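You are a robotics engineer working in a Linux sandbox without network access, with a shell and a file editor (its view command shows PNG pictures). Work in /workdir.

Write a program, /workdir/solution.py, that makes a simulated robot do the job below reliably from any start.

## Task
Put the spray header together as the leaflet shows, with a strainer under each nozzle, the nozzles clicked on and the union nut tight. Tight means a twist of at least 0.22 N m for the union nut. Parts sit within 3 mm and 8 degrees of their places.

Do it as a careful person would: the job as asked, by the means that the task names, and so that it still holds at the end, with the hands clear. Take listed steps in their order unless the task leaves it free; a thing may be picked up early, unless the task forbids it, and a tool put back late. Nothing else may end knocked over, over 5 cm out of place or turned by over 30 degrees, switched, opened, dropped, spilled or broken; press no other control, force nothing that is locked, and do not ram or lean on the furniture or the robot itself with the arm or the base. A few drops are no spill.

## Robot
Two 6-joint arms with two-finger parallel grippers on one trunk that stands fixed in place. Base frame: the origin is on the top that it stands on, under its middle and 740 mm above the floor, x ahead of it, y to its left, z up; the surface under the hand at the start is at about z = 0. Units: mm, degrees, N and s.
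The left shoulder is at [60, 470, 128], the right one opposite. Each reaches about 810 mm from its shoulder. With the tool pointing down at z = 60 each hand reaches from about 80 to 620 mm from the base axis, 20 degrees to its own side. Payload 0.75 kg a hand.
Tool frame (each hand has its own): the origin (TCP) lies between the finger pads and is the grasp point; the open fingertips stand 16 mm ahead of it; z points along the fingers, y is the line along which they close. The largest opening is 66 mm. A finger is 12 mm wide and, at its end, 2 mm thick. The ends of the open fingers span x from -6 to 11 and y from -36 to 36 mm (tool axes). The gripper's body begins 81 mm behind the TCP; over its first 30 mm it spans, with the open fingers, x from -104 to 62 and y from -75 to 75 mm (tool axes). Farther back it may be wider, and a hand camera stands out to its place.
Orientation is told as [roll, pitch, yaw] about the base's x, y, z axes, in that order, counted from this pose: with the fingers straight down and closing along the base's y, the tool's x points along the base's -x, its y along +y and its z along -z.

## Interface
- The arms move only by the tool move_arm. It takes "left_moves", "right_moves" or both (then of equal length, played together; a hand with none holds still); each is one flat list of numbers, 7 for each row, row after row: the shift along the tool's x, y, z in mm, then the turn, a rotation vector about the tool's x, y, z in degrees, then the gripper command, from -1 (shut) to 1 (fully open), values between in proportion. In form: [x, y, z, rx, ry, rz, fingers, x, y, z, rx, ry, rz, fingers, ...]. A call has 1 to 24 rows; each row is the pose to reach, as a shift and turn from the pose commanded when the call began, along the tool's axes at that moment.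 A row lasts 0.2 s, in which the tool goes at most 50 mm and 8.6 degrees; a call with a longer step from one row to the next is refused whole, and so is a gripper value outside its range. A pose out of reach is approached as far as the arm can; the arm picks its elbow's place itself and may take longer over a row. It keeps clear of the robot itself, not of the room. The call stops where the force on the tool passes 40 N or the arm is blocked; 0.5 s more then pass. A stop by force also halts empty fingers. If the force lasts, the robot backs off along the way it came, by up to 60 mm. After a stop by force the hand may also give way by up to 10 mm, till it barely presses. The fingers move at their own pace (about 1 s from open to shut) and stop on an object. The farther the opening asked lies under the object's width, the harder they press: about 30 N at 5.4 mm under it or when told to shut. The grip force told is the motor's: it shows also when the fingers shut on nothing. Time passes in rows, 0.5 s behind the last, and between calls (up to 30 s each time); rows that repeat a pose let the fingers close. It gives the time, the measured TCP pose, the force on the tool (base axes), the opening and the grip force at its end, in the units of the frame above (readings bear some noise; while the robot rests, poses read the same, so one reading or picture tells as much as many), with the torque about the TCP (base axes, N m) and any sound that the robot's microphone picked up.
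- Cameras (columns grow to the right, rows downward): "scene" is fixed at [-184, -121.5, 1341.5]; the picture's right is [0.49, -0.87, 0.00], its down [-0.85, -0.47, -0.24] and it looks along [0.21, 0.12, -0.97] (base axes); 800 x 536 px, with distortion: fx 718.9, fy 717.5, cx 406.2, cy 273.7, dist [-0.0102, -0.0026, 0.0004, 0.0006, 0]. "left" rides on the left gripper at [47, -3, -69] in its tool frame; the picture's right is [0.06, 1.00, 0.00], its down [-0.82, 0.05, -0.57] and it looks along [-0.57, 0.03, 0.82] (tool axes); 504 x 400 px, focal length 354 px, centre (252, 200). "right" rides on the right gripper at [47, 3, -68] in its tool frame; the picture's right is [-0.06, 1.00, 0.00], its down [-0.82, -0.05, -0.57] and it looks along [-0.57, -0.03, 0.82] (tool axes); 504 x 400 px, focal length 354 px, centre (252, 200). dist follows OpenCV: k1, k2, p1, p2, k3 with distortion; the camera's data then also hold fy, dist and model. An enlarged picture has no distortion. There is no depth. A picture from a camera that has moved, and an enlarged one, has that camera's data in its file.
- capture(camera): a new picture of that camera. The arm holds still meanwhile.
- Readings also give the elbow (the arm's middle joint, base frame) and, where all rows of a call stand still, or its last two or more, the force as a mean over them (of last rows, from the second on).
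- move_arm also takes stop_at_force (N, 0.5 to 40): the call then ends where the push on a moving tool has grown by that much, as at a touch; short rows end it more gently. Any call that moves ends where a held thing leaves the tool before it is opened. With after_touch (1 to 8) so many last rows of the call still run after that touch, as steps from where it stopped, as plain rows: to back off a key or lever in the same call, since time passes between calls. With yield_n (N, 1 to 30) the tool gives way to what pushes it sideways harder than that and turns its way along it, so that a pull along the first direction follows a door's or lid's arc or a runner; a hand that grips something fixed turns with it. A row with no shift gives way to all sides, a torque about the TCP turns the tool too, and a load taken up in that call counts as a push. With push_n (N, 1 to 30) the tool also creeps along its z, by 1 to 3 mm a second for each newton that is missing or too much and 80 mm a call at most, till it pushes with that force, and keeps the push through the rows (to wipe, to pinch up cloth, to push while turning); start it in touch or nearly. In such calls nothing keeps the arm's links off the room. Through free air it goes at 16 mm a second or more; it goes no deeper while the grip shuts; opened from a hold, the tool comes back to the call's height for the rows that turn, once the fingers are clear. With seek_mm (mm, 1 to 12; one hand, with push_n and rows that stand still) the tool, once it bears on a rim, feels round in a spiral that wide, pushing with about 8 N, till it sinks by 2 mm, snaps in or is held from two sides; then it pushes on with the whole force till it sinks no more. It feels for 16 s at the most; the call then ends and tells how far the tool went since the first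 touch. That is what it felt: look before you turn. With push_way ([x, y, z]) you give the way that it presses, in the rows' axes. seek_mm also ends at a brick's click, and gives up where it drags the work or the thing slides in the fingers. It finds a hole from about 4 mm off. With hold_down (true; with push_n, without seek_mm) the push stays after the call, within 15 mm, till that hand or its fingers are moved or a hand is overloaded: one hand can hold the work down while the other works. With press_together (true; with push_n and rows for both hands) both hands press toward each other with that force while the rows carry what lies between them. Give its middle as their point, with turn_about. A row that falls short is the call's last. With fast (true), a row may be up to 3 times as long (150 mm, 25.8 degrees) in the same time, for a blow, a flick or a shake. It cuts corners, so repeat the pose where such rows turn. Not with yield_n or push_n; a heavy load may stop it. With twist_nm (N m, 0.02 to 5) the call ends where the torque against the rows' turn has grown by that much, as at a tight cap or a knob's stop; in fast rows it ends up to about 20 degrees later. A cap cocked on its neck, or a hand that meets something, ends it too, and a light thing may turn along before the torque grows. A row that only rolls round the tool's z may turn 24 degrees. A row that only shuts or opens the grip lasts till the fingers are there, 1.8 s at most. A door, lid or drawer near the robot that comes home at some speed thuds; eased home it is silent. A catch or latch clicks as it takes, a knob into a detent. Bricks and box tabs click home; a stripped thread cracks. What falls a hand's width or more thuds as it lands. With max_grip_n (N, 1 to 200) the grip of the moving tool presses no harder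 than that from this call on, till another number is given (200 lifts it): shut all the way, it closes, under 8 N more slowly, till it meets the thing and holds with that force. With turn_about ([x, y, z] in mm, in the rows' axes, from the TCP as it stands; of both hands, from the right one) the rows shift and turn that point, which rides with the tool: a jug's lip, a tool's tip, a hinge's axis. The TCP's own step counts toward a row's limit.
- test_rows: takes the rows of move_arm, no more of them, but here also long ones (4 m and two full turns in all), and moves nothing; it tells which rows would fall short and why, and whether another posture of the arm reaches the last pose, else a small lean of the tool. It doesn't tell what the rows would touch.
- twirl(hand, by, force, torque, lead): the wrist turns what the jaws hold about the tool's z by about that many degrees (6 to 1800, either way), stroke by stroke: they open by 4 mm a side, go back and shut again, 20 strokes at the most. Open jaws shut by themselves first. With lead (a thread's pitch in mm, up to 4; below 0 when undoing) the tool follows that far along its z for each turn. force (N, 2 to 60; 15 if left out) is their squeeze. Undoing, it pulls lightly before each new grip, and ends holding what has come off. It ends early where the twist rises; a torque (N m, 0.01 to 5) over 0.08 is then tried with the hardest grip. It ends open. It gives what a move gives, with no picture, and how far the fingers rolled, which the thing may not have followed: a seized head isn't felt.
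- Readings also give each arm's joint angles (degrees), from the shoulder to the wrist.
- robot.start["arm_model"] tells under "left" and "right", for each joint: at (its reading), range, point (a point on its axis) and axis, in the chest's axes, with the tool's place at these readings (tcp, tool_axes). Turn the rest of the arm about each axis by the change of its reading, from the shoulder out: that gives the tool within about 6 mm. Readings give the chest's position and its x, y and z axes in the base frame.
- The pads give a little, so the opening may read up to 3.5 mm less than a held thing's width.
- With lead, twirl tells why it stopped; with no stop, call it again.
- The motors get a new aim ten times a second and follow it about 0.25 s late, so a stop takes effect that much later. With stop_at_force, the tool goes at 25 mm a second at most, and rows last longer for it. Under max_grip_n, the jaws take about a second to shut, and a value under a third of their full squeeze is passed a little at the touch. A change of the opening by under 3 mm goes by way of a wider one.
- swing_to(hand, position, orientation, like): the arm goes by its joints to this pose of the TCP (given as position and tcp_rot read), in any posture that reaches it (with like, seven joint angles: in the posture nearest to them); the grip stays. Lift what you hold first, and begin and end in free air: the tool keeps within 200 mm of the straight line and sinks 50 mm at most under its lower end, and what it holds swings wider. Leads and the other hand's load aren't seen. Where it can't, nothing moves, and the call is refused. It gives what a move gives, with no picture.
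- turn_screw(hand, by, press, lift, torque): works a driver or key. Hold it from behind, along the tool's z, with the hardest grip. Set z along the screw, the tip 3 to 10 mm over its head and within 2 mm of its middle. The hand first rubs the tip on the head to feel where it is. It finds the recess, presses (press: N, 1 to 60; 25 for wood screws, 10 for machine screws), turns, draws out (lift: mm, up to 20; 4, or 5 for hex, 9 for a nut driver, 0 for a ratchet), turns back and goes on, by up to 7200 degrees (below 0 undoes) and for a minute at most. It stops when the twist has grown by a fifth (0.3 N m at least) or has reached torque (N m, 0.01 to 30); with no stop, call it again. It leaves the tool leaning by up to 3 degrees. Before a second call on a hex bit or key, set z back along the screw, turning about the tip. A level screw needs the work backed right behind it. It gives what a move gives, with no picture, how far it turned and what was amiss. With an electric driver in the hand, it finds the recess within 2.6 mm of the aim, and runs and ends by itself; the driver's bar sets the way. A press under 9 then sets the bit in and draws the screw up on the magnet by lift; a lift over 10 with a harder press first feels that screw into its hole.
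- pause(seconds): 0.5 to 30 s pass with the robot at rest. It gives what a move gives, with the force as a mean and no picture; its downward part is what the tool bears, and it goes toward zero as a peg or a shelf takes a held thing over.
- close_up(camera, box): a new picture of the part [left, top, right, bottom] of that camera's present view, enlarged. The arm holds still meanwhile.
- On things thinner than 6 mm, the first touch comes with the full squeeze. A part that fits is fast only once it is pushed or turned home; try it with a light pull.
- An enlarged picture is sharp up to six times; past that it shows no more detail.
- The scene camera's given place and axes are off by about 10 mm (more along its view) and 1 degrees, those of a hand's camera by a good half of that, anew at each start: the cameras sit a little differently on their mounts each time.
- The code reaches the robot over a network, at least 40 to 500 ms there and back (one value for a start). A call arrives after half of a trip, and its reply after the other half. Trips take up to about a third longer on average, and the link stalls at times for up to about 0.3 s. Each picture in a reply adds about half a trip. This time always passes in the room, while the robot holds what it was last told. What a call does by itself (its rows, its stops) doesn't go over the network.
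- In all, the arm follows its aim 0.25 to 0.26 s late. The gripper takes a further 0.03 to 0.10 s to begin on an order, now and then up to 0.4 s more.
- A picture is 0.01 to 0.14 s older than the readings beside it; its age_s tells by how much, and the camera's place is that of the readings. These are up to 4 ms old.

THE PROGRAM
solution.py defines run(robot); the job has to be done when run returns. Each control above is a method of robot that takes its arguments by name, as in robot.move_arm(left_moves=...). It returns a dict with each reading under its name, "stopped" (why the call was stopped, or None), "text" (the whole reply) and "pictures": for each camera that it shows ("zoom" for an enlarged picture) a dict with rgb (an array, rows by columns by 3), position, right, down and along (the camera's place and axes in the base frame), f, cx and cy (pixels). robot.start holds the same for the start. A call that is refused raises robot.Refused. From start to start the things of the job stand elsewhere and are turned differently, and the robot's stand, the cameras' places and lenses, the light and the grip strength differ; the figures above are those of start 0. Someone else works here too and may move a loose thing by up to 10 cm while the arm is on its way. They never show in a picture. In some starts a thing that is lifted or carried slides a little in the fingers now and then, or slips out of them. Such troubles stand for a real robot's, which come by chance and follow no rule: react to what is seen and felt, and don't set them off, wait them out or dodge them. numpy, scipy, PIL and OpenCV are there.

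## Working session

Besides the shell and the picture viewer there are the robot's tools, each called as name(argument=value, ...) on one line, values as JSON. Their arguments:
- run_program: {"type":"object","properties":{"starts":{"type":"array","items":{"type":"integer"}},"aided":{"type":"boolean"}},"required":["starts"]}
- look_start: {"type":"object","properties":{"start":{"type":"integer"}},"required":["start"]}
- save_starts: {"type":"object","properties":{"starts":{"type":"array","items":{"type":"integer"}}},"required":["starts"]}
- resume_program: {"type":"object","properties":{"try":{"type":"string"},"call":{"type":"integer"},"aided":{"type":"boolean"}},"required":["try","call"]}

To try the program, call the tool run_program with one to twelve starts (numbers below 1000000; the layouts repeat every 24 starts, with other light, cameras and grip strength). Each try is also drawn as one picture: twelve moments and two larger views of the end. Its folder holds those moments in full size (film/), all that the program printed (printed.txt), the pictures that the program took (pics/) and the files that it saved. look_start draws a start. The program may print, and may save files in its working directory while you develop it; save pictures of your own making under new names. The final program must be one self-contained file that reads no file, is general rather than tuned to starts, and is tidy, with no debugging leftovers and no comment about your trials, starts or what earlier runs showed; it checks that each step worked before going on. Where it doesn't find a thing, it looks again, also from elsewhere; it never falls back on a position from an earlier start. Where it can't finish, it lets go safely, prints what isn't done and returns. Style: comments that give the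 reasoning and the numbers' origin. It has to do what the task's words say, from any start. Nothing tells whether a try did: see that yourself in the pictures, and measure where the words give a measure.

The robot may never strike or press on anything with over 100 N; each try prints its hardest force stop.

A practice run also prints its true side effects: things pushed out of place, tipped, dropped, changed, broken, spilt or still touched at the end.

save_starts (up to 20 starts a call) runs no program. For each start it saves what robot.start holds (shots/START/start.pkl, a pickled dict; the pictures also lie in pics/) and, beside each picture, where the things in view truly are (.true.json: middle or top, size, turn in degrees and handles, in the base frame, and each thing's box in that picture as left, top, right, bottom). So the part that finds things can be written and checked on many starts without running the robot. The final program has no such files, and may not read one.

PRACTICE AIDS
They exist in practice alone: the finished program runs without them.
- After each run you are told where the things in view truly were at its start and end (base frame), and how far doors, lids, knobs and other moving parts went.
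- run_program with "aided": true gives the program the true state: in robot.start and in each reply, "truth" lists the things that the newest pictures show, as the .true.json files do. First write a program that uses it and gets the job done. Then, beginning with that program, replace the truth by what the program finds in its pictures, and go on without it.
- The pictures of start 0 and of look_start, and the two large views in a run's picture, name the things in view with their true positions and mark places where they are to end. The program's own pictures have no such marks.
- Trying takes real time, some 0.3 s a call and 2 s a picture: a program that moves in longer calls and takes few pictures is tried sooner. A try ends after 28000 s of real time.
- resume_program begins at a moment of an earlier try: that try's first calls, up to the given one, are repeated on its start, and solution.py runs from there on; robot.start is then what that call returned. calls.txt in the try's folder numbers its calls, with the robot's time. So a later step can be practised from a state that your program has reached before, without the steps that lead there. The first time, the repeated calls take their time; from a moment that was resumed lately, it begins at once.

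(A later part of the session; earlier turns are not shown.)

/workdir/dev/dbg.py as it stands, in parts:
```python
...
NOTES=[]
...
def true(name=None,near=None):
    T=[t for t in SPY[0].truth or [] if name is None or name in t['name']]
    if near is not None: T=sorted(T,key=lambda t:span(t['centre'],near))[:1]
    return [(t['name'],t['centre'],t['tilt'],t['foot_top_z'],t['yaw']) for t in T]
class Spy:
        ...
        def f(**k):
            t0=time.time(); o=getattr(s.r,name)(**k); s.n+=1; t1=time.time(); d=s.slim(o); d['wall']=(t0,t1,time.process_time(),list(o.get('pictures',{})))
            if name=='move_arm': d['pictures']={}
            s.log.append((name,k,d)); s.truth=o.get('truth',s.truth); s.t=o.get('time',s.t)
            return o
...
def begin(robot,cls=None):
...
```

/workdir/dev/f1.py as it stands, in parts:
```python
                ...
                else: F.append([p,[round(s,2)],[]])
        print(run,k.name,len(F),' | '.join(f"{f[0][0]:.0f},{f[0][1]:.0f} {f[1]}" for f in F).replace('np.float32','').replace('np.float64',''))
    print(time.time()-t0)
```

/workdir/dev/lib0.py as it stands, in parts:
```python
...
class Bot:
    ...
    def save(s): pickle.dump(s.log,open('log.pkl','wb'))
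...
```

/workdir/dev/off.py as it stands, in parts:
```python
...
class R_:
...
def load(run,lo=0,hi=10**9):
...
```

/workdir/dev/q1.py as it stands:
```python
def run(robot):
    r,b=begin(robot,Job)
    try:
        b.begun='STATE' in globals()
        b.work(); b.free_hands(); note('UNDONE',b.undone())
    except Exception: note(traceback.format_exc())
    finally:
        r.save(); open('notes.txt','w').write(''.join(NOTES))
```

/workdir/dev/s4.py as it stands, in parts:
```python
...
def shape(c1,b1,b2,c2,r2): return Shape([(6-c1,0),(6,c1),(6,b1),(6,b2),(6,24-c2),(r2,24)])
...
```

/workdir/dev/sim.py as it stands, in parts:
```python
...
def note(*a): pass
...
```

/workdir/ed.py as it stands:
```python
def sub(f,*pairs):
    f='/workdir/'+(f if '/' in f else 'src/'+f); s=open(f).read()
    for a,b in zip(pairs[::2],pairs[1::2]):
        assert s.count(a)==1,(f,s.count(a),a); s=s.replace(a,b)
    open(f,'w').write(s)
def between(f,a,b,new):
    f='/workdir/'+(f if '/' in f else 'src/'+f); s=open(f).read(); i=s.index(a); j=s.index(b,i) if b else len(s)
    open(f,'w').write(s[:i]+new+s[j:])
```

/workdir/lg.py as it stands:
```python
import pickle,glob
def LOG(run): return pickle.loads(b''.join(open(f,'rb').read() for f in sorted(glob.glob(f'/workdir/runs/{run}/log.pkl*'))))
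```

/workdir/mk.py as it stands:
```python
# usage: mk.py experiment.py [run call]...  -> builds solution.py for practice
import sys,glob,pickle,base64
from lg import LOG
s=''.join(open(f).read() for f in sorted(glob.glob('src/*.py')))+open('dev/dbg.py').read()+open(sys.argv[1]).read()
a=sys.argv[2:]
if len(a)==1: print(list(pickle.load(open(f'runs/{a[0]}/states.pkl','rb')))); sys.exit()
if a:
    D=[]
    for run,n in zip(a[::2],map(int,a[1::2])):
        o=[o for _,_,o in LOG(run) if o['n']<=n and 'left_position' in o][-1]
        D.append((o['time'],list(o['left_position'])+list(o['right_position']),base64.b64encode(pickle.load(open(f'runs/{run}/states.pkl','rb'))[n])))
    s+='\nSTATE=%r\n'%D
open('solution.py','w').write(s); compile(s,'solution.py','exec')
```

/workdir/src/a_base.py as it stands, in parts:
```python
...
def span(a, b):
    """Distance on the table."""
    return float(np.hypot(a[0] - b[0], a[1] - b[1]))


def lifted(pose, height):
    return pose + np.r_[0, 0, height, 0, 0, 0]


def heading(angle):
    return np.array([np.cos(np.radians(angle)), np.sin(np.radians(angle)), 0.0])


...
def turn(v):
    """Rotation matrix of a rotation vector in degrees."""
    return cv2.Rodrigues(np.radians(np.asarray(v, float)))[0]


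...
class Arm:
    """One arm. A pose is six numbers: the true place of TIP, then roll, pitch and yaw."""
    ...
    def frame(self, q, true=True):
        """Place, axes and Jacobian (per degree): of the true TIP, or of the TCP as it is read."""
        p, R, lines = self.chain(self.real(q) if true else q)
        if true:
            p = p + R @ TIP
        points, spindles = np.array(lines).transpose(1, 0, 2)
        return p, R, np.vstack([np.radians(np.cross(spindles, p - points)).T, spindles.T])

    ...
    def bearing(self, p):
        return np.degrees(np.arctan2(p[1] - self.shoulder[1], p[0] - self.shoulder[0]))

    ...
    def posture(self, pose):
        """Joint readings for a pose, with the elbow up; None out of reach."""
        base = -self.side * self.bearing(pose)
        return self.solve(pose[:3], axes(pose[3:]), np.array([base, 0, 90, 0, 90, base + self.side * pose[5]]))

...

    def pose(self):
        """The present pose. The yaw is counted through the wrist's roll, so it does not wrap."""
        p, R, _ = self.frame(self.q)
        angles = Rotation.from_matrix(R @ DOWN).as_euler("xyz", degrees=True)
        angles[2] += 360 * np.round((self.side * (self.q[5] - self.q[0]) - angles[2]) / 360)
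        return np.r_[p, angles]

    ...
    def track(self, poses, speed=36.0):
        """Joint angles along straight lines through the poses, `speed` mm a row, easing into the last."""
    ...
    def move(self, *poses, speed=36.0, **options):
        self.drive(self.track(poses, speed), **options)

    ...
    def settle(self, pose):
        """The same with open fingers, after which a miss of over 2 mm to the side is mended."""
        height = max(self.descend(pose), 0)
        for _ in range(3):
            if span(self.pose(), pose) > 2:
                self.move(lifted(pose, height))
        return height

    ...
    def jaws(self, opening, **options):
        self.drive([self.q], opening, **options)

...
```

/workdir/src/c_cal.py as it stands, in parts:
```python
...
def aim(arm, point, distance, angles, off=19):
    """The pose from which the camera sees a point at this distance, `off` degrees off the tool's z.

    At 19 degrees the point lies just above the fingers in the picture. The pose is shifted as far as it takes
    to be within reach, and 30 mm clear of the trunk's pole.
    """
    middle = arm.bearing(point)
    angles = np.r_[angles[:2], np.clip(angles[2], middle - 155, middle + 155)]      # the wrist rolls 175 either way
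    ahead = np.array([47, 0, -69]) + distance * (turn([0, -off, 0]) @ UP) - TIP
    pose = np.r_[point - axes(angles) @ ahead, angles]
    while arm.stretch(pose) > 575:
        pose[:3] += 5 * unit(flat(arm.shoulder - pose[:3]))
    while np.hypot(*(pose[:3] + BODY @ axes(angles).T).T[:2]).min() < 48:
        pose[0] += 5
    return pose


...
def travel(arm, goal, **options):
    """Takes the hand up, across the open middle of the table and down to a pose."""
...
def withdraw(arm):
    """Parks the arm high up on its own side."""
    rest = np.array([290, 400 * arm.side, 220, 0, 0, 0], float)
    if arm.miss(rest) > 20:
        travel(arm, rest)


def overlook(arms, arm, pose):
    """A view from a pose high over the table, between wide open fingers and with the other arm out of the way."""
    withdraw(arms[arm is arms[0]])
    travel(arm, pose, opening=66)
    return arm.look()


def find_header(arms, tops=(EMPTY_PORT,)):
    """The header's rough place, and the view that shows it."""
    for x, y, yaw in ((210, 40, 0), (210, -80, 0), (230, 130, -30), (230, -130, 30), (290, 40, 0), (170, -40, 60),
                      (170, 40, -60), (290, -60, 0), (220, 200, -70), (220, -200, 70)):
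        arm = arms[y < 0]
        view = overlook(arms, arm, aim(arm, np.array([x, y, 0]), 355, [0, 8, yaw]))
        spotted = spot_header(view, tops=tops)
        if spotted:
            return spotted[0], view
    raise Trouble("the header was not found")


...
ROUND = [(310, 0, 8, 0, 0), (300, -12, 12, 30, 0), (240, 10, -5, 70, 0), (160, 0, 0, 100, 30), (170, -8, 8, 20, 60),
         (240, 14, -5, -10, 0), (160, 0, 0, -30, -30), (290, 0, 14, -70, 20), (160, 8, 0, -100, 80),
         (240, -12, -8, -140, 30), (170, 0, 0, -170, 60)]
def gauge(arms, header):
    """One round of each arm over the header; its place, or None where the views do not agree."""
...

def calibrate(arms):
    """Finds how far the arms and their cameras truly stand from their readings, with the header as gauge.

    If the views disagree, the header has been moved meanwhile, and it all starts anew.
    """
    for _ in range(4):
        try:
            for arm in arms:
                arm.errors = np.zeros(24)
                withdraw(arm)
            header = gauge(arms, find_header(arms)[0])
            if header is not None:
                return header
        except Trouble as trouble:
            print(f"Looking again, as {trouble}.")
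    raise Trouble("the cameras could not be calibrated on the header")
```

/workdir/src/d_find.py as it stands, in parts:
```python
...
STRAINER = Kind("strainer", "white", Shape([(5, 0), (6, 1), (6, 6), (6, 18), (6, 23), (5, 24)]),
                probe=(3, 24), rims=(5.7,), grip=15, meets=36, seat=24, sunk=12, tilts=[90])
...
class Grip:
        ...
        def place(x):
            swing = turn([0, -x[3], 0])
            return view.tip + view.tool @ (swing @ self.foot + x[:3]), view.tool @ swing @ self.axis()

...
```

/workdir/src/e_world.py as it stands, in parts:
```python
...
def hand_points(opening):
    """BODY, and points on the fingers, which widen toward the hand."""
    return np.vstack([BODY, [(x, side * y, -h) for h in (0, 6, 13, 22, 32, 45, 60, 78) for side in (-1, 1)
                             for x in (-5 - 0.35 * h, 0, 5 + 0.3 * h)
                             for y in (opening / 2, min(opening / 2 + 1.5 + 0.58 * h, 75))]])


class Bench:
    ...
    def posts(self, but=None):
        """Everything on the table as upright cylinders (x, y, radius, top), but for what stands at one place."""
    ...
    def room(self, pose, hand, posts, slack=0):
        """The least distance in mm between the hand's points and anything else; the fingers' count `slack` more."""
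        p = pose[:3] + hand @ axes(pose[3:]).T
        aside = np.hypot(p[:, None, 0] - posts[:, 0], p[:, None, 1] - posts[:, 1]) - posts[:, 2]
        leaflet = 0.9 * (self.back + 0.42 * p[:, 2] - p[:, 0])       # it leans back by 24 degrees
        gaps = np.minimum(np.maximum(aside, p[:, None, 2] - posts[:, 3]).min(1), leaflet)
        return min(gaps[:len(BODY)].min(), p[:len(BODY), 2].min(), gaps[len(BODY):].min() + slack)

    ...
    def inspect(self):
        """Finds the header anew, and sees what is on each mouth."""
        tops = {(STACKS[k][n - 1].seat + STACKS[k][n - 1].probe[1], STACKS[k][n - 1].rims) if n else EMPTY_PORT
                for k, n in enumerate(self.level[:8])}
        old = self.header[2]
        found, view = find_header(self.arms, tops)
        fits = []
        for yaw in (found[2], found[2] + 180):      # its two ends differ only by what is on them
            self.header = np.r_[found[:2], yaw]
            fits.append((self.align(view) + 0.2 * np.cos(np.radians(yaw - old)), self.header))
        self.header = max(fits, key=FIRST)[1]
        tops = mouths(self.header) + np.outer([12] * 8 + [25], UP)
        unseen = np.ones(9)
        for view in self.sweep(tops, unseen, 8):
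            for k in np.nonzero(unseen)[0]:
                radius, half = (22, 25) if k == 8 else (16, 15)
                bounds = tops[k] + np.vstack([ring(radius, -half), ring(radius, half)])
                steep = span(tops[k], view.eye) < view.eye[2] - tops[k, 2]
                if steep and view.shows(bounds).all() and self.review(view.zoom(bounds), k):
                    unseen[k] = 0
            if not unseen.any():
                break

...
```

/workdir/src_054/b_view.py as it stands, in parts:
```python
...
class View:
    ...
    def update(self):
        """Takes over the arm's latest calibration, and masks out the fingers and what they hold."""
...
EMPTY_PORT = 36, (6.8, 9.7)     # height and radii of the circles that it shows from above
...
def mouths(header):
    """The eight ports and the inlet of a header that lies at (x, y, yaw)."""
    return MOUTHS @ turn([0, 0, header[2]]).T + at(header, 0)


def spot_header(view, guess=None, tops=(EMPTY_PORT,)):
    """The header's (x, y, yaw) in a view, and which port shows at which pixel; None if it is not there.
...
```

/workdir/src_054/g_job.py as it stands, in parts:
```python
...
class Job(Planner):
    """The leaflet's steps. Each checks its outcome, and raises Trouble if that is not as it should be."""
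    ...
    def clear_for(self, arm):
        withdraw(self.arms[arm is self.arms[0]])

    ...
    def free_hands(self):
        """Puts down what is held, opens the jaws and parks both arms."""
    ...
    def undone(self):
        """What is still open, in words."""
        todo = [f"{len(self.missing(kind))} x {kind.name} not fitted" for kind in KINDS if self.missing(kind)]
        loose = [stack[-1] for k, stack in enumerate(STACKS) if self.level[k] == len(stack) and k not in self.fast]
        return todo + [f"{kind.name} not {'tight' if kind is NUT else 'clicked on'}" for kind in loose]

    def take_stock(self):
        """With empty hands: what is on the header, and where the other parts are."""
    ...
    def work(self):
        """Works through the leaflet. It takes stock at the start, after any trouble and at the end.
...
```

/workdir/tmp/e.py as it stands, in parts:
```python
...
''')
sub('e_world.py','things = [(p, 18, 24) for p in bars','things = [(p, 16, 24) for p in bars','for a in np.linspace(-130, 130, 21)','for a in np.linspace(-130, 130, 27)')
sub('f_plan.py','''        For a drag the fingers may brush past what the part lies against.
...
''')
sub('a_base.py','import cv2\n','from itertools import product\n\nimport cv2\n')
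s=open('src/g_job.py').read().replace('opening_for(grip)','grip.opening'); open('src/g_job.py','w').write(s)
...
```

```bash
cd /workdir; python3 - <<'E'
from ed import sub,between
between('c_cal.py','def find_header(','        spotted = spot_header(view, tops=tops)','''def find_header(arms, last_y=0.0, tops=(EMPTY_PORT,)):
    """The header's rough place, and the view that shows it. It is looked for outward from where it last was.

    A view shows enough of it within some 60 mm to either side, so the views lie 110 mm apart.
    """
    columns = sorted((55, -55, 165, -165), key=lambda y: abs(y - last_y))
    for (x, yaw), y in product(((155, 0), (100, 0), (195, -70), (230, 20)), columns):
        arm = arms[y < 0]
        view = overlook(arms, arm, aim(arm, np.array([x, y, 0]), 355, [0, 14, yaw * arm.side]))
''')
between('c_cal.py','def calibrate(','        except Trouble as trouble:','''def unmoved(arms, header, first):
    """Whether the header lies at this place both in the view that first showed it and in that view taken anew."""
    first.update()
    views = first, overlook(arms, first.arm, first.arm.pose(first.q))
    places = [spot_header(view, header) for view in views]
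    note("unmoved", [place and abs(mouths(place[0]) - mouths(header)).max() for place in places])
    return all(place and abs(mouths(place[0]) - mouths(header)).max() < 5 for place in places)


def calibrate(arms):
    """Finds how far the arms and their cameras truly stand from their readings, with the header as gauge.

    A shift of the header meanwhile could pass for an arm's error, so then it all starts anew.
    """
    for _ in range(5):
        try:
            for arm in arms:
                arm.errors = np.zeros(24)
                withdraw(arm)
            rough, first = find_header(arms)
            header = gauge(arms, rough)
            if header is not None and unmoved(arms, header, first):
                return header
            print("Looking again, as the views of the header do not agree.")
''')
sub('a_base.py','''    def pose(self):
        """The present pose. The yaw is counted through the wrist's roll, so it does not wrap."""
        p, R, _ = self.frame(self.q)
''','''    def pose(self, q=None):
        """The pose now, or at readings q. The yaw is counted through the wrist's roll, so it does not wrap."""
        q = self.q if q is None else q
        p, R, _ = self.frame(q)
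''','self.side * (self.q[5] - self.q[0])','self.side * (q[5] - q[0])')
sub('e_world.py','find_header(self.arms, tops)','find_header(self.arms, self.header[1], tops)')
E
cat > dev/sim2.py <<'E'
# dry run with the header moved to a random free place
import sys
src=open('/workdir/dev/sim.py').read()
head,main=src.split("if __name__=='__main__':")
exec(head)
old=layout
def layout(m):
    n=m%24; b=old(n); rng=np.random.default_rng(m); h0=b.header.copy()
    P=np.array([(*p.foot[:2],32 if p.kind is STRAINER else p.kind.shape.radius+3) for p in b.parts]+[(0,0,50),(60,470,105),(60,-470,105)])
    for _ in range(2000):
        h=h0+np.r_[(rng.uniform(40,100)*heading(rng.uniform(0,360)))[:2],rng.uniform(-10,10)]
        a=abs((np.c_[P[:,:2]-h[:2],0*P[:,0]])@turn([0,0,h[2]]))
        if (np.hypot(np.maximum(a[:,0]-137,0),np.maximum(a[:,1]-58,0))>P[:,2]).all(): break
    b.header=h; print(h0.round(),h.round(),end=' ')
    bad=[]
    for arm in b.arms:
        q=arm.q
        try:
            arm.q=arm.posture(np.array([290,400*arm.side,220,0,0,0.]))
            for d,r,p,y,s in ROUND:
                T=arm.track([aim(arm,np.array([h[0],h[1]+s*arm.side,36]),d,[r*arm.side,p,y*arm.side])]); arm.q=T[-1]
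                bad.append(min(b.room(arm.pose(t),hand_points(66),b.posts()) for t in T))
        except Trouble as e: print('ROUND',e,end=' ')
        arm.q=q
    print('round room',round(min(bad)),end=' ')
    return b
exec('if 1:'+main)
E
export OMP_NUM_THREADS=1 OPENBLAS_NUM_THREADS=1; (timeout 560 python3 dev/sim2.py $(seq 24 2 70) > tmp/s1.txt 2>&1 & timeout 560 python3 dev/sim2.py $(seq 25 2 71) > tmp/s2.txt 2>&1; wait); cat tmp/s1.txt tmp/s2.txt | sed 's/np.float64//; s/array//; s/  */ /g' | cut -c1-330
```

```text
[ 203. 62. -108.] [ 153. 96. -107.] round room 26 24 15 fL wL-22 hL sL sL sL sL sL sL sL12 sL bR22 bR-22 rL-22 rL-22 ((12.9), 'left', ([ 97., 46., 77., 0., -0., -55.])) 1410 306 108 7
[188. 78. -91.] [200. 36. -95.] round room 46 26 15 fL wL-12 hL sL12 sL12 sL12 sL sL sL sL-12 sL-12 bR-22 bR-12 rL rL12 ((13.8), 'left', ([251., 150., 71., -0., -0., -59.])) 1448 313 156 7
[ 193. -113. -67.] [ 261. -173. -62.] round room 38 28 15 fR12 wR22 hR12 sL-12 sL-12 sL-22 sR-22 sL >(320,-40) sR sR-22 sR-22 sR-12 bR12 bR rR rR ((13.8), 'right', ([168., -89., 71., -0., -0., 74.])) 1557 337 42 9
[230. 111. -94.] [ 181. 134. -102.] round room 31 30 15 fL wL22 hL sL sL sL sL sL sL sL sL bR >(280,60) bL bR >(280,60) bL rL-12 rL-22 ((13.8), 'left', ([247., 241., 71., -0., -0., -51.])) 1598 351 70 11
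[ 203. 102. -109.] [ 158. 80. -111.] round room 26 32 15 fL wL12 hL sL sL sL sL sL sL sL12 sL12 bR22 bR-22 bR rR >(280,60) rL ((13.8), 'left', ([162., 205., 71., 0., 0., -69.])) 1618 336 15 9
[222. -89. -83.] [143. -81. -77.] round room 23 34 15 fR12 wR12 hR sL sL12 sL sL sR-22 sR-22 sL12 >(260,-120) sR sR22 bR bR rR rR12 ((5.2), 'left', ([ 76., 25., 105., -0., -0., 17.])) 1688 342 35 10
[180. 75. -94.] [139. 105. -86.] round room 19 36 15 fL wL hL12 sL12 sL sL sL sL sL sL sL bR22 bR-22 rL12 rL-22 ((13.3), 'left', ([ 105., -15., 73., 0., 0., -100.])) 1423 305 123 8
[217. 68. -82.] [217. 137. -78.] round room 47 38 15 fL wL-22 hL sL sL sL sL sL sL sL sL bR >(100,100) bL bR >(100,100) bL rL rL-12 ((5.0), 'right', ([149., 35., 220., -0., 0., 161.])) 1526 346 130 11
[217. 54. -93.] [201. 13. -85.] round room 51 40 15 fL-22 wL hL sL12 sL sL sL sL-12 sL sL-22 sL-12 bR-12 bR-12 rL rL ((13.8), 'left', ([148., 127., 71., 0., 0., -76.])) 1429 309 139 7
[231. 115. -85.] [151. 147. -78.] round room 22 42 15 fL12 wL hL12 sL12 sL sL sL sL sL sL sL bL-12 bR >(80,40) bL rL rL ((6.4), 'left', ([ 80., 40., 125., -0., -0., 48.])) 1410 326 136 9
[172. 54. -93.] [129. 18. -99.] round room 4 44 15 fL wL12 hL sL12 sL sL sL sL sL sL-12 sL-12 bR-12 bR-12 rR-22 rR-22 ((10.1), 'left', ([ 78., -37., 73., -0., 0., -28.])) 1516 311 126 7
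[163. 87. -90.] [134. 143. -95.] round room 13 46 15 fL12 wL hL sL12 sL sL sL sL sL sL12 sL bL-12 bR >(240,60) bL rL-12 rL-22 ((13.8), 'left', ([186., 257., 71., 0., 0., -59.])) 1380 322 124 9
[ 203. 62. -108.] [ 129. 49. -103.] round room 9 48 15 fL wL-22 hL sL sL sL sL sL12 sL sL12 sL-12 bR-12 bR-12 rL-22 rL-22 ((13.8), 'left', ([195., 155., 71., -0., -0., -67.])) 1451 311 108 6
[188. 78. -91.] [189. 132. -92.] round room 32 50 15 fL wL hL sL12 sL12 sL12 sL sL sL sL sL bL-12 bR >(300,40) bL rL rL12 ((13.8), 'left', ([236., 249., 71., -0., -0., -52.])) 1407 324 156 7
[ 193. -113. -67.] [ 155. -126. -58.] round room 26 52 15 fR12 wR22 hR sL sL12 sL sL-12 sL-22 sR-22 sR-22 sR-12 bR12 bR rR rR12 ((12.7), 'right', ([ 56., -48., 71., 0., 12., -29.])) 1406 311 40 6
[230. 111. -94.] [ 177. 105. -102.] round room 31 54 15 fL wL22 hL sL sL sL sL sL sL sL sL bR22 bR22 rL-12 rL-22 ((13.8), 'left', ([243., 211., 71., -0., -0., -55.])) 1486 309 65 6
[ 203. 102. -109.] [ 155. 161. -107.] round room 23 56 15 fL wL12 hL sL sL sL sL sL-12 sL sL sL12 bR >(240,60) bL bR >(240,60) bL bR-12 rR >(240,60) rL ((9.4), 'right', ([ 95., 102., 126., 0., -12., 86.])) 1717 371 38 9
[222. -89. -83.] [ 129. -109. -88.] round room 12 58 15 fR12 wR12 hR sL sL12 sL sL sR-22 sR-22 sL12 >(240,-120) sR sR22 bR bR rR rR12 ((6.3), 'left', ([ 82., 7., 105., 0., -0., 3.])) 1666 341 35 8
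[180. 75. -94.] [ 220. 93. -100.] round room 54 60 15 fL wL-12 hL12 sL12 sL sL sL sL sL sL sL bR-22 bR >(320,40) bL rL12 rL-22 ((13.8), 'left', ([283., 202., 71., -0., -0., -50.])) 1483 327 128 7
[217. 68. -82.] [216. -9. -76.] round room 61 62 15 fL wL22 hL sL sL sL sL sL-12 sL-12 sL-22 sL-22 bR-12 bR rL rR-12 ((13.8), 'left', ([147., 96., 71., 0., 0., -77.])) 1544 317 130 6
[217. 54. -93.] [ 231. 12. -100.] round room 61 64 15 fL-22 wL hL sL12 sL sL sL sL sL-12 sL-12 sL-22 bR-12 bR-12 rL rL ((12.0), 'left', ([ 321., 155., 33., 0., -0., -155.])) 1435 309 139 7
[231. 115. -85.] [155. 128. -78.] round room 26 66 15 fL12 wL hL12 sL12 sL sL sL sL sL sL sL bL-12 bR >(80,40) bL rL rL ((6.4), 'left', ([ 80., 40., 125., -0., -0., 48.])) 1390 323 116 8
[172. 54. -93.] [125. 46. -91.] round room 5 68 15 fL wL12 hL sL12 sL sL sL sL12 sL sL-12 sL-12 bR-12 bR-12 rL-12 rL-12 ((12.5), 'right', ([ 86., 100., 89., -0., -12., 103.])) 1395 304 126 7
[163. 87. -90.] [159. 145. -82.] round room 26 70 15 fL12 wL hL sL12 sL sL sL sL sL sL sL bL-12 bR >(80,60) bL rL-12 rL-22 ((13.8), 'left', ([101., 255., 71., 0., 0., -79.])) 1398 322 124 8
[174. 98. -81.] [188. 38. -88.] round room 36 25 15 fL12 wL hL sL sL sL sL sL sL sL-12 sL-12 bL-12 bR-12 rL22 rR-22 ((13.8), 'left', ([142., 155., 71., -0., -0., -75.])) 1410 309 125 7
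[ 199. 21. -100.] [ 167. 96. -108.] round room 30 27 15 fL wL22 hL sL sL sL sL sL sL sL sL-22 bL-22 bR-22 rL22 rR >(280,60) rL ((4.0), 'left', ([ 76., -61., 41., -0., 22., 32.])) 1531 334 10 9
[237. 103. -92.] [194. 101. -92.] round room 34 29 15 fL12 wL hL sL22 sL sL sL sL sL sL sL bL bR >(320,40) bL rL-12 rL-22 ((13.8), 'left', ([239., 218., 71., 0., 0., -55.])) 1422 326 146 9
[170. 80. -91.] [189. 119. -81.] round room 34 31 15 fL12 wL hL sL sL sL sL sL sL sL sL bL-12 bR22 rL-12 rL-12 ((13.8), 'left', ([130., 229., 71., -0., -0., -74.])) 1333 303 83 9
[174. 23. -73.] [127. -6. -76.] round room 5 33 15 fL wL-22 hL sL sL sL sL12 sL sL-12 sL-22 sL-22 bR-12 bR12 rR-22 rR-12 ((8.7), 'left', ([ 71., 44., 106., -0., -0., 32.])) 1575 320 192 8
[200. 60. -88.] [142. 76. -79.] round room 21 35 15 fL wL hL sL sL sL sL sL sL sL sL bL-12 bR-22 rL rL22 ((5.7), 'left', ([ 84., -58., 98., 0., -0., 3.])) 1373 309 34 8
[171. 89. -73.] [212. 56. -67.] round room 54 37 15 fL wL hL sL sL sL sL sL sL sL-12 sL-12 bR-22 bR-12 rL-12 rL-12 ((13.8), 'left', ([127., 148., 71., 0., 0., -78.])) 1358 305 136 8
[195. 66. -67.] [127. 49. -74.] round room 7 39 15 fL12 wL22 hL sL sL sL sL sL sL sL-12 sL-12 bR12 bR-12 rL-12 rR-22 ((13.4), 'left', ([ 102., -29., 86., -0., 0., -100.])) 1554 317 101 8
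[173. 28. -87.] [119. 54. -85.] round room 4 41 15 fL12 wL12 hL sL sL sL sL sL sL12 sL-12 sL bR-12 bR-12 rL-22 rL-22 ((10.7), 'left', ([ 155., -6., 126., -0., -0., -141.])) 1419 309 20 8
[175. 100. -92.] [160. 138. -83.] round room 27 43 15 fL wL hL sL12 sL sL sL sL sL sL sL bR >(280,60) bL bR >(280,60) bL rL-12 rL-22 ((13.8), 'left', ([104., 250., 71., -0., -0., -79.])) 1533 348 152 10
[221. 100. -90.] [148. 87. -85.] round room 24 45 15 fL wL12 hL sL sL sL sL sL sL sL sL bR-22 bR-22 rL-12 rL-22 ((13.8), 'left', ([ 95., 200., 71., -0., -0., -83.])) 1379 303 48 7
[198. 109. -86.] [198. 58. -80.] round room 42 47 15 fL12 wL hL sL sL sL sL sL sL sL-12 sL-22 bR22 bR-12 rL-12 rL-12 ((13.8), 'left', ([137., 167., 71., 0., 0., -76.])) 1414 306 15 7
[174. 98. -81.] [123. 64. -83.] round room 5 49 15 fL12 wL hL sL sL sL sL sL sL12 sL sL bL-12 bR-12 rL-22 rL-22 ((6.1), 'left', ([ 73., -84., 67., -0., -22., -166.])) 1380 305 125 8
[ 199. 21. -100.] [158. 82. -99.] round room 25 51 15 fL wL22 hL sL sL sL sL sL sL sL sL-22 bL-22 bR-22 rR22 >(280,140) rL rR >(280,60) rL ((5.4), 'right', ([ 76., -61., 41., -0., 22., 253.])) 1693 357 10 9
[237. 103. -92.] [229. 63. -95.] round room 59 53 15 fL12 wL hL sL22 sL sL sL sL sL sL sL-12 bL bR22 rL-12 rL-22 ((13.8), 'left', ([282., 177., 71., 0., 0., -53.])) 1386 306 146 6
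[170. 80. -91.] [116. 82. -86.] round room 2 55 15 fL12 wL hL sL sL sL sL sL sL12 sL sL bL-12 bR22 rL-12 rL-12 ((13.8), 'left', ([ 66., 197., 71., -0., -0., -89.])) 1392 307 83 7
[174. 23. -73.] [127. 60. -80.] round room 10 57 15 fL wL12 hL sL sL sL sL sL sL sL sL bL-22 bR-12 rL-22 rR-22 ((13.1), 'left', ([ 96., -8., 71., 0., -0., -26.])) 1434 311 192 6
[200. 60. -88.] [114. 103. -84.] round room 6 59 15 fL wL hL sL sL sL sL sL sL12 sL sL bL-12 bR22 rL rL22 ((5.5), 'left', ([ 84., -58., 98., 0., -0., -72.])) 1439 309 34 6
[171. 89. -73.] [ 95. 122. -63.] round room 2 61 15 fL wL hL sL sL sL sL sL sL sL sL bL22 bR >(260,60) bL rL-12 rL-12 ((11.5), 'left', ([102., 165., 95., 0., 22., -96.])) 1461 326 146 7
[195. 66. -67.] [217. 133. -74.] round room 46 63 15 fL12 wL hL sL sL sL sL sL sL sL sL bL22 bR >(100,100) bL rL-22 rL-22 ((5.0), 'right', ([149., 35., 220., -0., 0., 161.])) 1479 330 106 7
[173. 28. -87.] [130. 23. -90.] round room 5 65 15 fL12 wL12 hL sL sL sL sL sL sL sL-12 sL-12 bR-12 bR-12 rR-22 rR-22 ((3.0), 'right', ([ 86., 119., 127., 0., -22., 87.])) 1494 313 20 6
[175. 100. -92.] [128. 67. -93.] round room 10 67 15 fL wL hL sL12 sL sL sL sL12 sL sL sL bR-22 bR22 rL-12 rL-22 ((-4.6), 'right', ([ 88., 109., 91., 0., -22., 87.])) 1431 310 144 6
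[221. 100. -90.] [147. 87. -83.] round room 23 69 15 fL wL12 hL sL sL sL sL sL sL sL sL bL-22 bR-22 rL-12 rL-22 ((13.8), 'left', ([ 91., 199., 71., -0., -0., -84.])) 1326 301 48 7
[198. 109. -86.] [144. 99. -81.] round room 22 71 15 fL12 wL hL sL sL sL sL sL sL sL sL-22 bR22 bR-22 rL-12 rL-12 ((13.8), 'left', ([ 83., 209., 71., 0., 0., -85.])) 1448 306 15 7
```

```bash
cd /workdir; cat > tmp/round.py <<'E'
exec(open('/workdir/dev/off.py').read())
r=R_(); r.start=pickle.load(open('/workdir/shots/0/start.pkl','rb')); arms=[Arm(r,h) for h in('left','right')]
for h in [(110,0,-90),(112,60,-90),(112,-60,-90),(116,82,-86),(95,122,-63),(75,190,-90),(129,-109,-88),(163,87,-90),(290,0,-90),(260,-200,-70),(260,200,-90)]:
    b=Job(arms,np.array(h,float)); out=[]
    for arm in arms:
        arm.q=arm.posture(np.array([290,400*arm.side,220,0,0,0.])); o=[]
        for d,r_,p,y,s in ROUND:
            T=arm.track([aim(arm,np.array([h[0],h[1]+s*arm.side,36]),d,[r_*arm.side,p,y*arm.side])]); arm.q=T[-1]
            o.append(int(min(b.room(arm.pose(t),hand_points(66),b.posts()) for t in T)))
        out.append(o)
    print(h,*out)
E
export OMP_NUM_THREADS=1 OPENBLAS_NUM_THREADS=1; python3 tmp/round.py; sed -i 's/\.min() < 48:/.min() < 68:/; s/and 30 mm clear of the trunk/and 50 mm clear of the trunk/' src/c_cal.py; python3 tmp/round.py; python3 tmp/cov.py | sed -n 13,30p
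```

```text
(110, 0, -90) [33, 31, -6, 30, 22, 33, 32, 9, 34, 34, 30] [33, 31, -6, 29, 21, 33, 32, 9, 30, 30, 30]
(112, 60, -90) [31, 36, 6, 16, 49, 31, 29, 29, 7, 46, 33] [32, 30, 6, 31, 0, 30, 30, 8, 33, 36, 31]
(112, -60, -90) [32, 30, 5, 30, 1, 30, 30, 8, 32, 35, 31] [31, 37, 6, 15, 49, 30, 29, 30, 8, 46, 32]
(116, 82, -86) [30, 39, 17, 23, 62, 31, 22, 36, 20, 68, 44] [30, 34, 16, 30, 1, 33, 33, 8, 29, 36, 29]
(95, 122, -63) [33, 42, 34, 43, 62, 30, 20, 42, 28, 71, 66] [32, 32, 22, 28, 12, 32, 27, 2, 25, 31, 24]
(75, 190, -90) [96, 102, 69, 62, 48, 44, 52, 60, 60, 63, 71] [33, 30, 20, 31, 31, 29, 27, 5, 23, 33, 28]
(129, -109, -88) [34, 31, 22, 39, 17, 33, 35, 12, 27, 40, 29] [47, 58, 40, 47, 62, 34, 26, 52, 48, 72, 71]
(163, 87, -90) [72, 82, 64, 62, 62, 32, 32, 59, 60, 71, 71] [58, 30, 26, 62, 47, 30, 41, 37, 43, 51, 42]
(290, 0, -90) [90, 89, 85, 60, 22, 39, 29, 35, 60, 20, 28] [90, 90, 86, 61, 22, 40, 29, 35, 60, 19, 27]
(260, -200, -70) [95, 96, 83, 66, 66, 67, 66, 84, 60, 71, 75] [94, 116, 76, 62, 49, 64, 54, 56, 60, 23, 36]
(260, 200, -90) [94, 115, 75, 62, 48, 64, 55, 57, 60, 24, 37] [95, 95, 82, 66, 66, 66, 66, 84, 60, 72, 75]
(110, 0, -90) [53, 52, 13, 50, 37, 52, 50, 28, 54, 47, 54] [53, 52, 12, 51, 40, 52, 50, 29, 50, 46, 54]
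(112, 60, -90) [51, 52, 19, 40, 60, 50, 48, 48, 35, 57, 50] [52, 51, 29, 49, 15, 50, 47, 23, 52, 48, 39]
(112, -60, -90) [52, 51, 30, 50, 15, 50, 47, 22, 51, 47, 39] [51, 52, 18, 39, 60, 50, 48, 49, 36, 57, 54]
(116, 82, -86) [50, 55, 34, 36, 62, 50, 45, 50, 20, 68, 50] [50, 54, 35, 50, 18, 53, 48, 23, 50, 51, 42]
(95, 122, -63) [51, 58, 50, 50, 62, 50, 39, 53, 32, 71, 66] [52, 52, 40, 52, 34, 52, 46, 21, 45, 53, 45]
(75, 190, -90) [96, 102, 69, 62, 48, 51, 60, 60, 60, 63, 71] [53, 50, 38, 49, 48, 52, 47, 23, 43, 50, 46]
(129, -109, -88) [54, 51, 38, 50, 28, 53, 49, 23, 47, 51, 46] [52, 61, 48, 52, 62, 54, 41, 59, 48, 72, 71]
(163, 87, -90) [72, 82, 64, 62, 62, 52, 44, 59, 60, 71, 71] [58, 50, 40, 62, 47, 50, 55, 37, 52, 60, 52]
(290, 0, -90) [90, 89, 85, 60, 22, 39, 29, 35, 60, 20, 28] [90, 90, 86, 61, 22, 40, 29, 35, 60, 19, 27]
(260, -200, -70) [95, 96, 83, 66, 66, 67, 66, 84, 60, 71, 75] [94, 116, 76, 62, 49, 64, 54, 56, 60, 23, 36]
(260, 200, -90) [94, 115, 75, 62, 48, 64, 55, 57, 60, 24, 37] [95, 95, 82, 66, 66, 66, 66, 84, 60, 72, 75]
new
  (155, 55, 14, 0) True [146.  54. 261.   0.  14.   0.] 0.32 0.315 0.0
  (155, -55, 14, 0) True [146. -56. 261.   0.  14.   0.] 0.32 0.546 0.085
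  (155, 165, 14, 0) True [146. 164. 261.   0.  14.   0.] 0.27 0.717 0.181
  (155, -165, 14, 0) True [ 146. -166.  261.    0.   14.    0.] 0.27 0.887 0.275
  (155, 275, 14, 0) True [146. 274. 261.   0.  14.   0.] 0.06 0.894 0.331
  (100, 55, 14, 0) True [106.  54. 261.   0.  14.   0.] 0.3 0.93 0.467
  (100, -55, 14, 0) True [106. -56. 261.   0.  14.   0.] 0.3 0.95 0.588
  (100, 165, 14, 0) True [ 91. 164. 261.   0.  14.   0.] 0.24 0.966 0.67
  (100, -165, 14, 0) True [  91. -166.  261.    0.   14.    0.] 0.23 0.985 0.792
  (100, 275, 14, 0) True [ 91. 274. 261.   0.  14.   0.] 0.05 0.986 0.802
  (195, 55, 14, -70) True [184.  87. 261.   0.  14. -70.] 0.25 0.991 0.838
  (195, -55, 14, -70) True [185. -88. 261.   0.  14.  70.] 0.25 0.991 0.857
  (195, 165, 14, -70) True [191. 174. 261.   0.  14. -70.] 0.24 0.992 0.885
  (195, -165, 14, -70) True [ 192. -174.  261.    0.   14.   70.] 0.24 0.993 0.917
  (195, 275, 14, -70) True [191. 284. 261.   0.  14. -70.] 0.15 0.994 0.93
[[105.0, -220.0, -76.0], [105.0, -20.0, -90.0], [120.0, -220.0, -62.0], [165.0, -220.0, -62.0], [225.0, -220.0, -62.0], [270.0, -220.0, -90.0], [285.0, -200.0, -118.0]]
new2
```

```bash
cd /workdir; cat > dev/q61.py <<'E'
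def run(robot):
    r,b=begin(robot,Job)
    try:
        b.take_stock()
        rng=np.random.default_rng(int(abs(robot.start['left_position'][0]*1000))); h0=b.header.copy()
        P=np.array([(*p.foot[:2],36 if p.kind is STRAINER else p.kind.shape.radius+6) for p in b.parts]+[(0,0,54),(60,470,108),(60,-470,108)])
        def ok(h):
            a=abs((np.c_[P[:,:2]-h[:2],0*P[:,0]])@turn([0,0,h[2]]))
            return (np.hypot(np.maximum(a[:,0]-137,0),np.maximum(a[:,1]-58,0))>P[:,2]).all()
        for i in range(4000):
            d=np.r_[(rng.uniform(70-i/80,100)*heading(rng.uniform(0,360)))[:2],rng.uniform(-10,10)]
            if all(ok(h0+s*d) for s in (.25,.5,.75,1)): break
        arm=min(b.arms,key=lambda a:span(a.shoulder,h0+d/2)); b.clear_for(arm)
        pose=np.r_[h0[:2],32,0,0,arm.bearing(h0)]
        travel(arm,lifted(pose,50),opening=55); arm.settle(pose); arm.jaws(0,max_grip_n=200)
        arm.move(arm.pose()+np.r_[d[:2],2,0,0,d[2]],speed=6); arm.jaws(55); arm.move(lifted(arm.pose(),60))
        note('DRAGGED',h0,h0+d,true('header')); print('dragged',h0.round(),(h0+d).round())
        if rng.uniform()<0.6:
            print('anew'); b=Job(b.arms,calibrate(b.arms))
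        else: b.take_stock=(lambda f=b.take_stock,c=[0]: (c.append(0),f() if len(c)>2 else None))
        b.work(); b.free_hands(); note('UNDONE',b.undone())
    except Exception: note(traceback.format_exc())
    finally:
        r.save(); open('notes.txt','w').write(''.join(NOTES))
E
python3 mk.py dev/q1.py
```

```text
(no output)
```

run_program(starts=[885790,271588], aided=true)

```text
start 885790: the program ran to its end; ended at 1102 s after 919 calls; force stops 0; side effects: none; picture: runs/055_start885790/film.png
truly, at the start (base frame, mm): spray header middle [163.0, 87.0, 20.0], turned -90.0 degrees; jet strainer middle [169.0, 396.0, 16.0], turned 72.0 degrees; jet strainer middle [211.0, 382.0, 16.0], turned 72.0 degrees; jet strainer middle [252.0, 368.0, 16.0], turned 72.0 degrees; jet strainer middle [294.0, 354.0, 16.0], turned 72.0 degrees; jet strainer middle [155.0, 354.0, 16.0], turned 72.0 degrees; jet strainer middle [197.0, 340.0, 16.0], turned 72.0 degrees; jet strainer middle [239.0, 326.0, 16.0], turned 72.0 degrees; jet strainer middle [280.0, 312.0, 16.0], turned 72.0 degrees; flow restrictor middle [360.0, 196.0, 14.0], turned 107.0 degrees; sealing washer middle [262.0, 149.0, 4.0], turned 109.0 degrees; hose tail middle [273.0, -17.0, 22.0], turned 126.0 degrees; red nozzle middle [54.0, -110.0, 17.0], turned 100.0 degrees; blue nozzle middle [148.0, -94.0, 17.0], turned 90.0 degrees; blue nozzle middle [112.0, -232.0, 17.0], turned 66.0 degrees; red nozzle middle [330.0, -36.0, 17.0], turned 65.0 degrees
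truly, at the end (base frame, mm): spray header middle [164.0, 87.0, 20.0], turned -90.0 degrees; jet strainer middle [206.0, -31.0, 36.0], turned 69.0 degrees; flow restrictor middle [164.0, 87.0, 38.0], turned -165.0 degrees; hose tail middle [164.0, 87.0, 69.0], turned 115.0 degrees; red nozzle middle [122.0, 204.0, 41.0], turned 173.0 degrees; blue nozzle middle [206.0, 148.0, 42.0], turned 104.0 degrees; blue nozzle middle [122.0, 149.0, 41.0], turned 72.0 degrees; red nozzle middle [206.0, 204.0, 42.0], turned 96.0 degrees; red nozzle middle [206.0, -31.0, 41.0], turned 123.0 degrees; blue nozzle middle [122.0, 26.0, 41.0], turned 109.0 degrees; blue nozzle middle [206.0, 25.0, 41.0], turned 51.0 degrees; red nozzle middle [122.0, -31.0, 41.0], turned 78.0 degrees; union nut middle [164.0, 87.0, 47.0], turned 31.0 degrees; strainer block middle [214.0, 362.0, 7.0], turned -109.0 degrees; plunger knob middle [290.0, 515.0, 12.0], turned 90.0 degrees; portion collar middle [220.0, 515.0, 5.0], turned 90.0 degrees
Taking stock, as the left hand was stopped: stopped in row 8 (left hand): the held thing left the tool; the commanded pose is now the measured one.
[919 1102] U [919 1102] UNDONE []

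start 271588: the program ran to its end; ended at 1089 s after 843 calls; force stops 0; side effects: none; picture: runs/055_start271588/film.png
truly, at the start (base frame, mm): spray header middle [193.0, -113.0, 20.0], turned -67.0 degrees; jet strainer middle [78.0, 152.0, 16.0], turned 117.0 degrees; jet strainer middle [118.0, 171.0, 16.0], turned 117.0 degrees; jet strainer middle [157.0, 191.0, 16.0], turned 117.0 degrees; jet strainer middle [196.0, 211.0, 16.0], turned 117.0 degrees; jet strainer middle [98.0, 112.0, 16.0], turned 117.0 degrees; jet strainer middle [138.0, 132.0, 16.0], turned 117.0 degrees; jet strainer middle [177.0, 152.0, 16.0], turned 117.0 degrees; jet strainer middle [216.0, 172.0, 16.0], turned 117.0 degrees; flow restrictor middle [354.0, -29.0, 14.0], turned 75.0 degrees; sealing washer middle [339.0, -83.0, 4.0], turned 104.0 degrees; hose tail middle [340.0, -150.0, 22.0], turned 83.0 degrees; red nozzle middle [144.0, -300.0, 17.0], turned 79.0 degrees; blue nozzle middle [213.0, -387.0, 17.0], turned 91.0 degrees; blue nozzle middle [82.0, -338.0, 17.0], turned 119.0 degrees; red nozzle middle [230.0, -328.0, 17.0], turned 91.0 degrees
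truly, at the end (base frame, mm): spray header middle [193.0, -113.0, 20.0], turned -67.0 degrees; jet strainer middle [109.0, -20.0, 36.0], turned 104.0 degrees; jet strainer middle [200.0, -238.0, 36.0], turned 92.0 degrees; hose tail middle [193.0, -113.0, 69.0], turned 59.0 degrees; red nozzle middle [109.0, -20.0, 41.0], turned 102.0 degrees; blue nozzle middle [255.0, -155.0, 41.0], turned 74.0 degrees; blue nozzle middle [208.0, -40.0, 41.0], turned 108.0 degrees; red nozzle middle [199.0, -238.0, 41.0], turned 131.0 degrees; red nozzle middle [186.0, 12.0, 41.0], turned 56.0 degrees; blue nozzle middle [178.0, -187.0, 41.0], turned 61.0 degrees; blue nozzle middle [130.0, -72.0, 41.0], turned 28.0 degrees; red nozzle middle [277.0, -206.0, 41.0], turned 174.0 degrees; union nut middle [193.0, -113.0, 47.0], turned 5.0 degrees; spout tube middle [310.0, 395.0, 68.0], turned 0.0 degrees; small ball middle [218.0, 395.0, 11.0], turned 90.0 degrees; drying block middle [230.0, 395.0, 17.0], turned -90.0 degrees
[843 1089] U [843 1089] UNDONE []
```

```bash
cd /workdir; grep -h "gauge\|unmoved\|TROUBLE" runs/055*/notes.txt | cut -c1-200; cat > dev/q61.py <<'E'
def run(robot):
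    r,b=begin(robot,Job)
    try:
        b.take_stock()
        rng=np.random.default_rng(int(abs(robot.start['left_position'][0]*1000))); h0=b.header.copy(); b0=b
        good=[a.errors.copy() for a in b.arms]
        P=np.array([(*p.foot[:2],36 if p.kind is STRAINER else p.kind.shape.radius+6) for p in b.parts]+[(0,0,54),(60,470,108),(60,-470,108)])
        def ok(h):
            a=abs((np.c_[P[:,:2]-h[:2],0*P[:,0]])@turn([0,0,h[2]]))
            return (np.hypot(np.maximum(a[:,0]-137,0),np.maximum(a[:,1]-58,0))>P[:,2]).all()
        for i in range(4000):
            d=np.r_[(rng.uniform(55-i/100,100)*heading(rng.uniform(0,360)))[:2],rng.uniform(-10,10)]
            if all(ok(h0+s*d) for s in (.25,.5,.75,1)): break
        def drag():
            arm=min(b0.arms,key=lambda a:span(a.shoulder,h0+d/2)); b0.clear_for(arm)
            pose=np.r_[h0[:2],32,0,0,arm.bearing(h0)]
            travel(arm,lifted(pose,50),opening=55); arm.settle(pose); arm.jaws(0,max_grip_n=200)
            arm.move(arm.pose()+np.r_[d[:2],2,0,0,d[2]],speed=6); arm.jaws(66); arm.move(lifted(arm.pose(),60))
            note('DRAGGED',h0,h0+d,true('header')); print('dragged',h0.round(),(h0+d).round())
        if rng.uniform()<0.7:
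            look=Arm.look; count=[int(rng.integers(2,24))]; print('during view',count)
            def hook(s,box=None):
                count[0]-=1
                if count[0]==0:
                    keep=[a.errors for a in b0.arms]; q=s.q.copy()
                    for a,e in zip(b0.arms,good): a.errors=e
                    drag(); b0.clear_for(s); travel(s,s.pose(q))
                    for a,e in zip(b0.arms,keep): a.errors=e
                return look(s,box)
            Arm.look=hook
            b=Job(b.arms,calibrate(b.arms))
        else:
            drag(); b.take_stock=(lambda f=b.take_stock,c=[0]: (c.append(0),f() if len(c)>2 else None))
        b.work(); b.free_hands(); note('UNDONE',b.undone())
    except Exception: note(traceback.format_exc())
    finally:
        r.save(); open('notes.txt','w').write(''.join(NOTES))
E
python3 mk.py dev/q61.py
```

```text
[54 84] gauge [ 193.8  -117.79  111.81] [0.14 0.41 0.72] [4, 7, 1, 2, 1, 2, 3, 7, 4, 4, 4, 7, 5, 5, 2, 4, 5, 2, 7, 3, 3, 2]
[57 96] unmoved [np.float64(0.5331613032602718), np.float64(0.6393954082600573)]
[50 70] gauge [164.74  87.09 -89.83] [0.13 0.34 0.76] [8, 7, 6, 4, 4, 4, 4, 7, 3, 4, 2, 6, 7, 3, 5, 5, 3, 4, 9, 3, 4, 2]
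[54 85] unmoved [np.float64(0.33705807802715526), np.float64(0.3986935311905313)]
[149 207] TROUBLE the left hand was stopped: stopped in row 8 (left hand): the held thing left the tool; the commanded pose is now the measured one []
```

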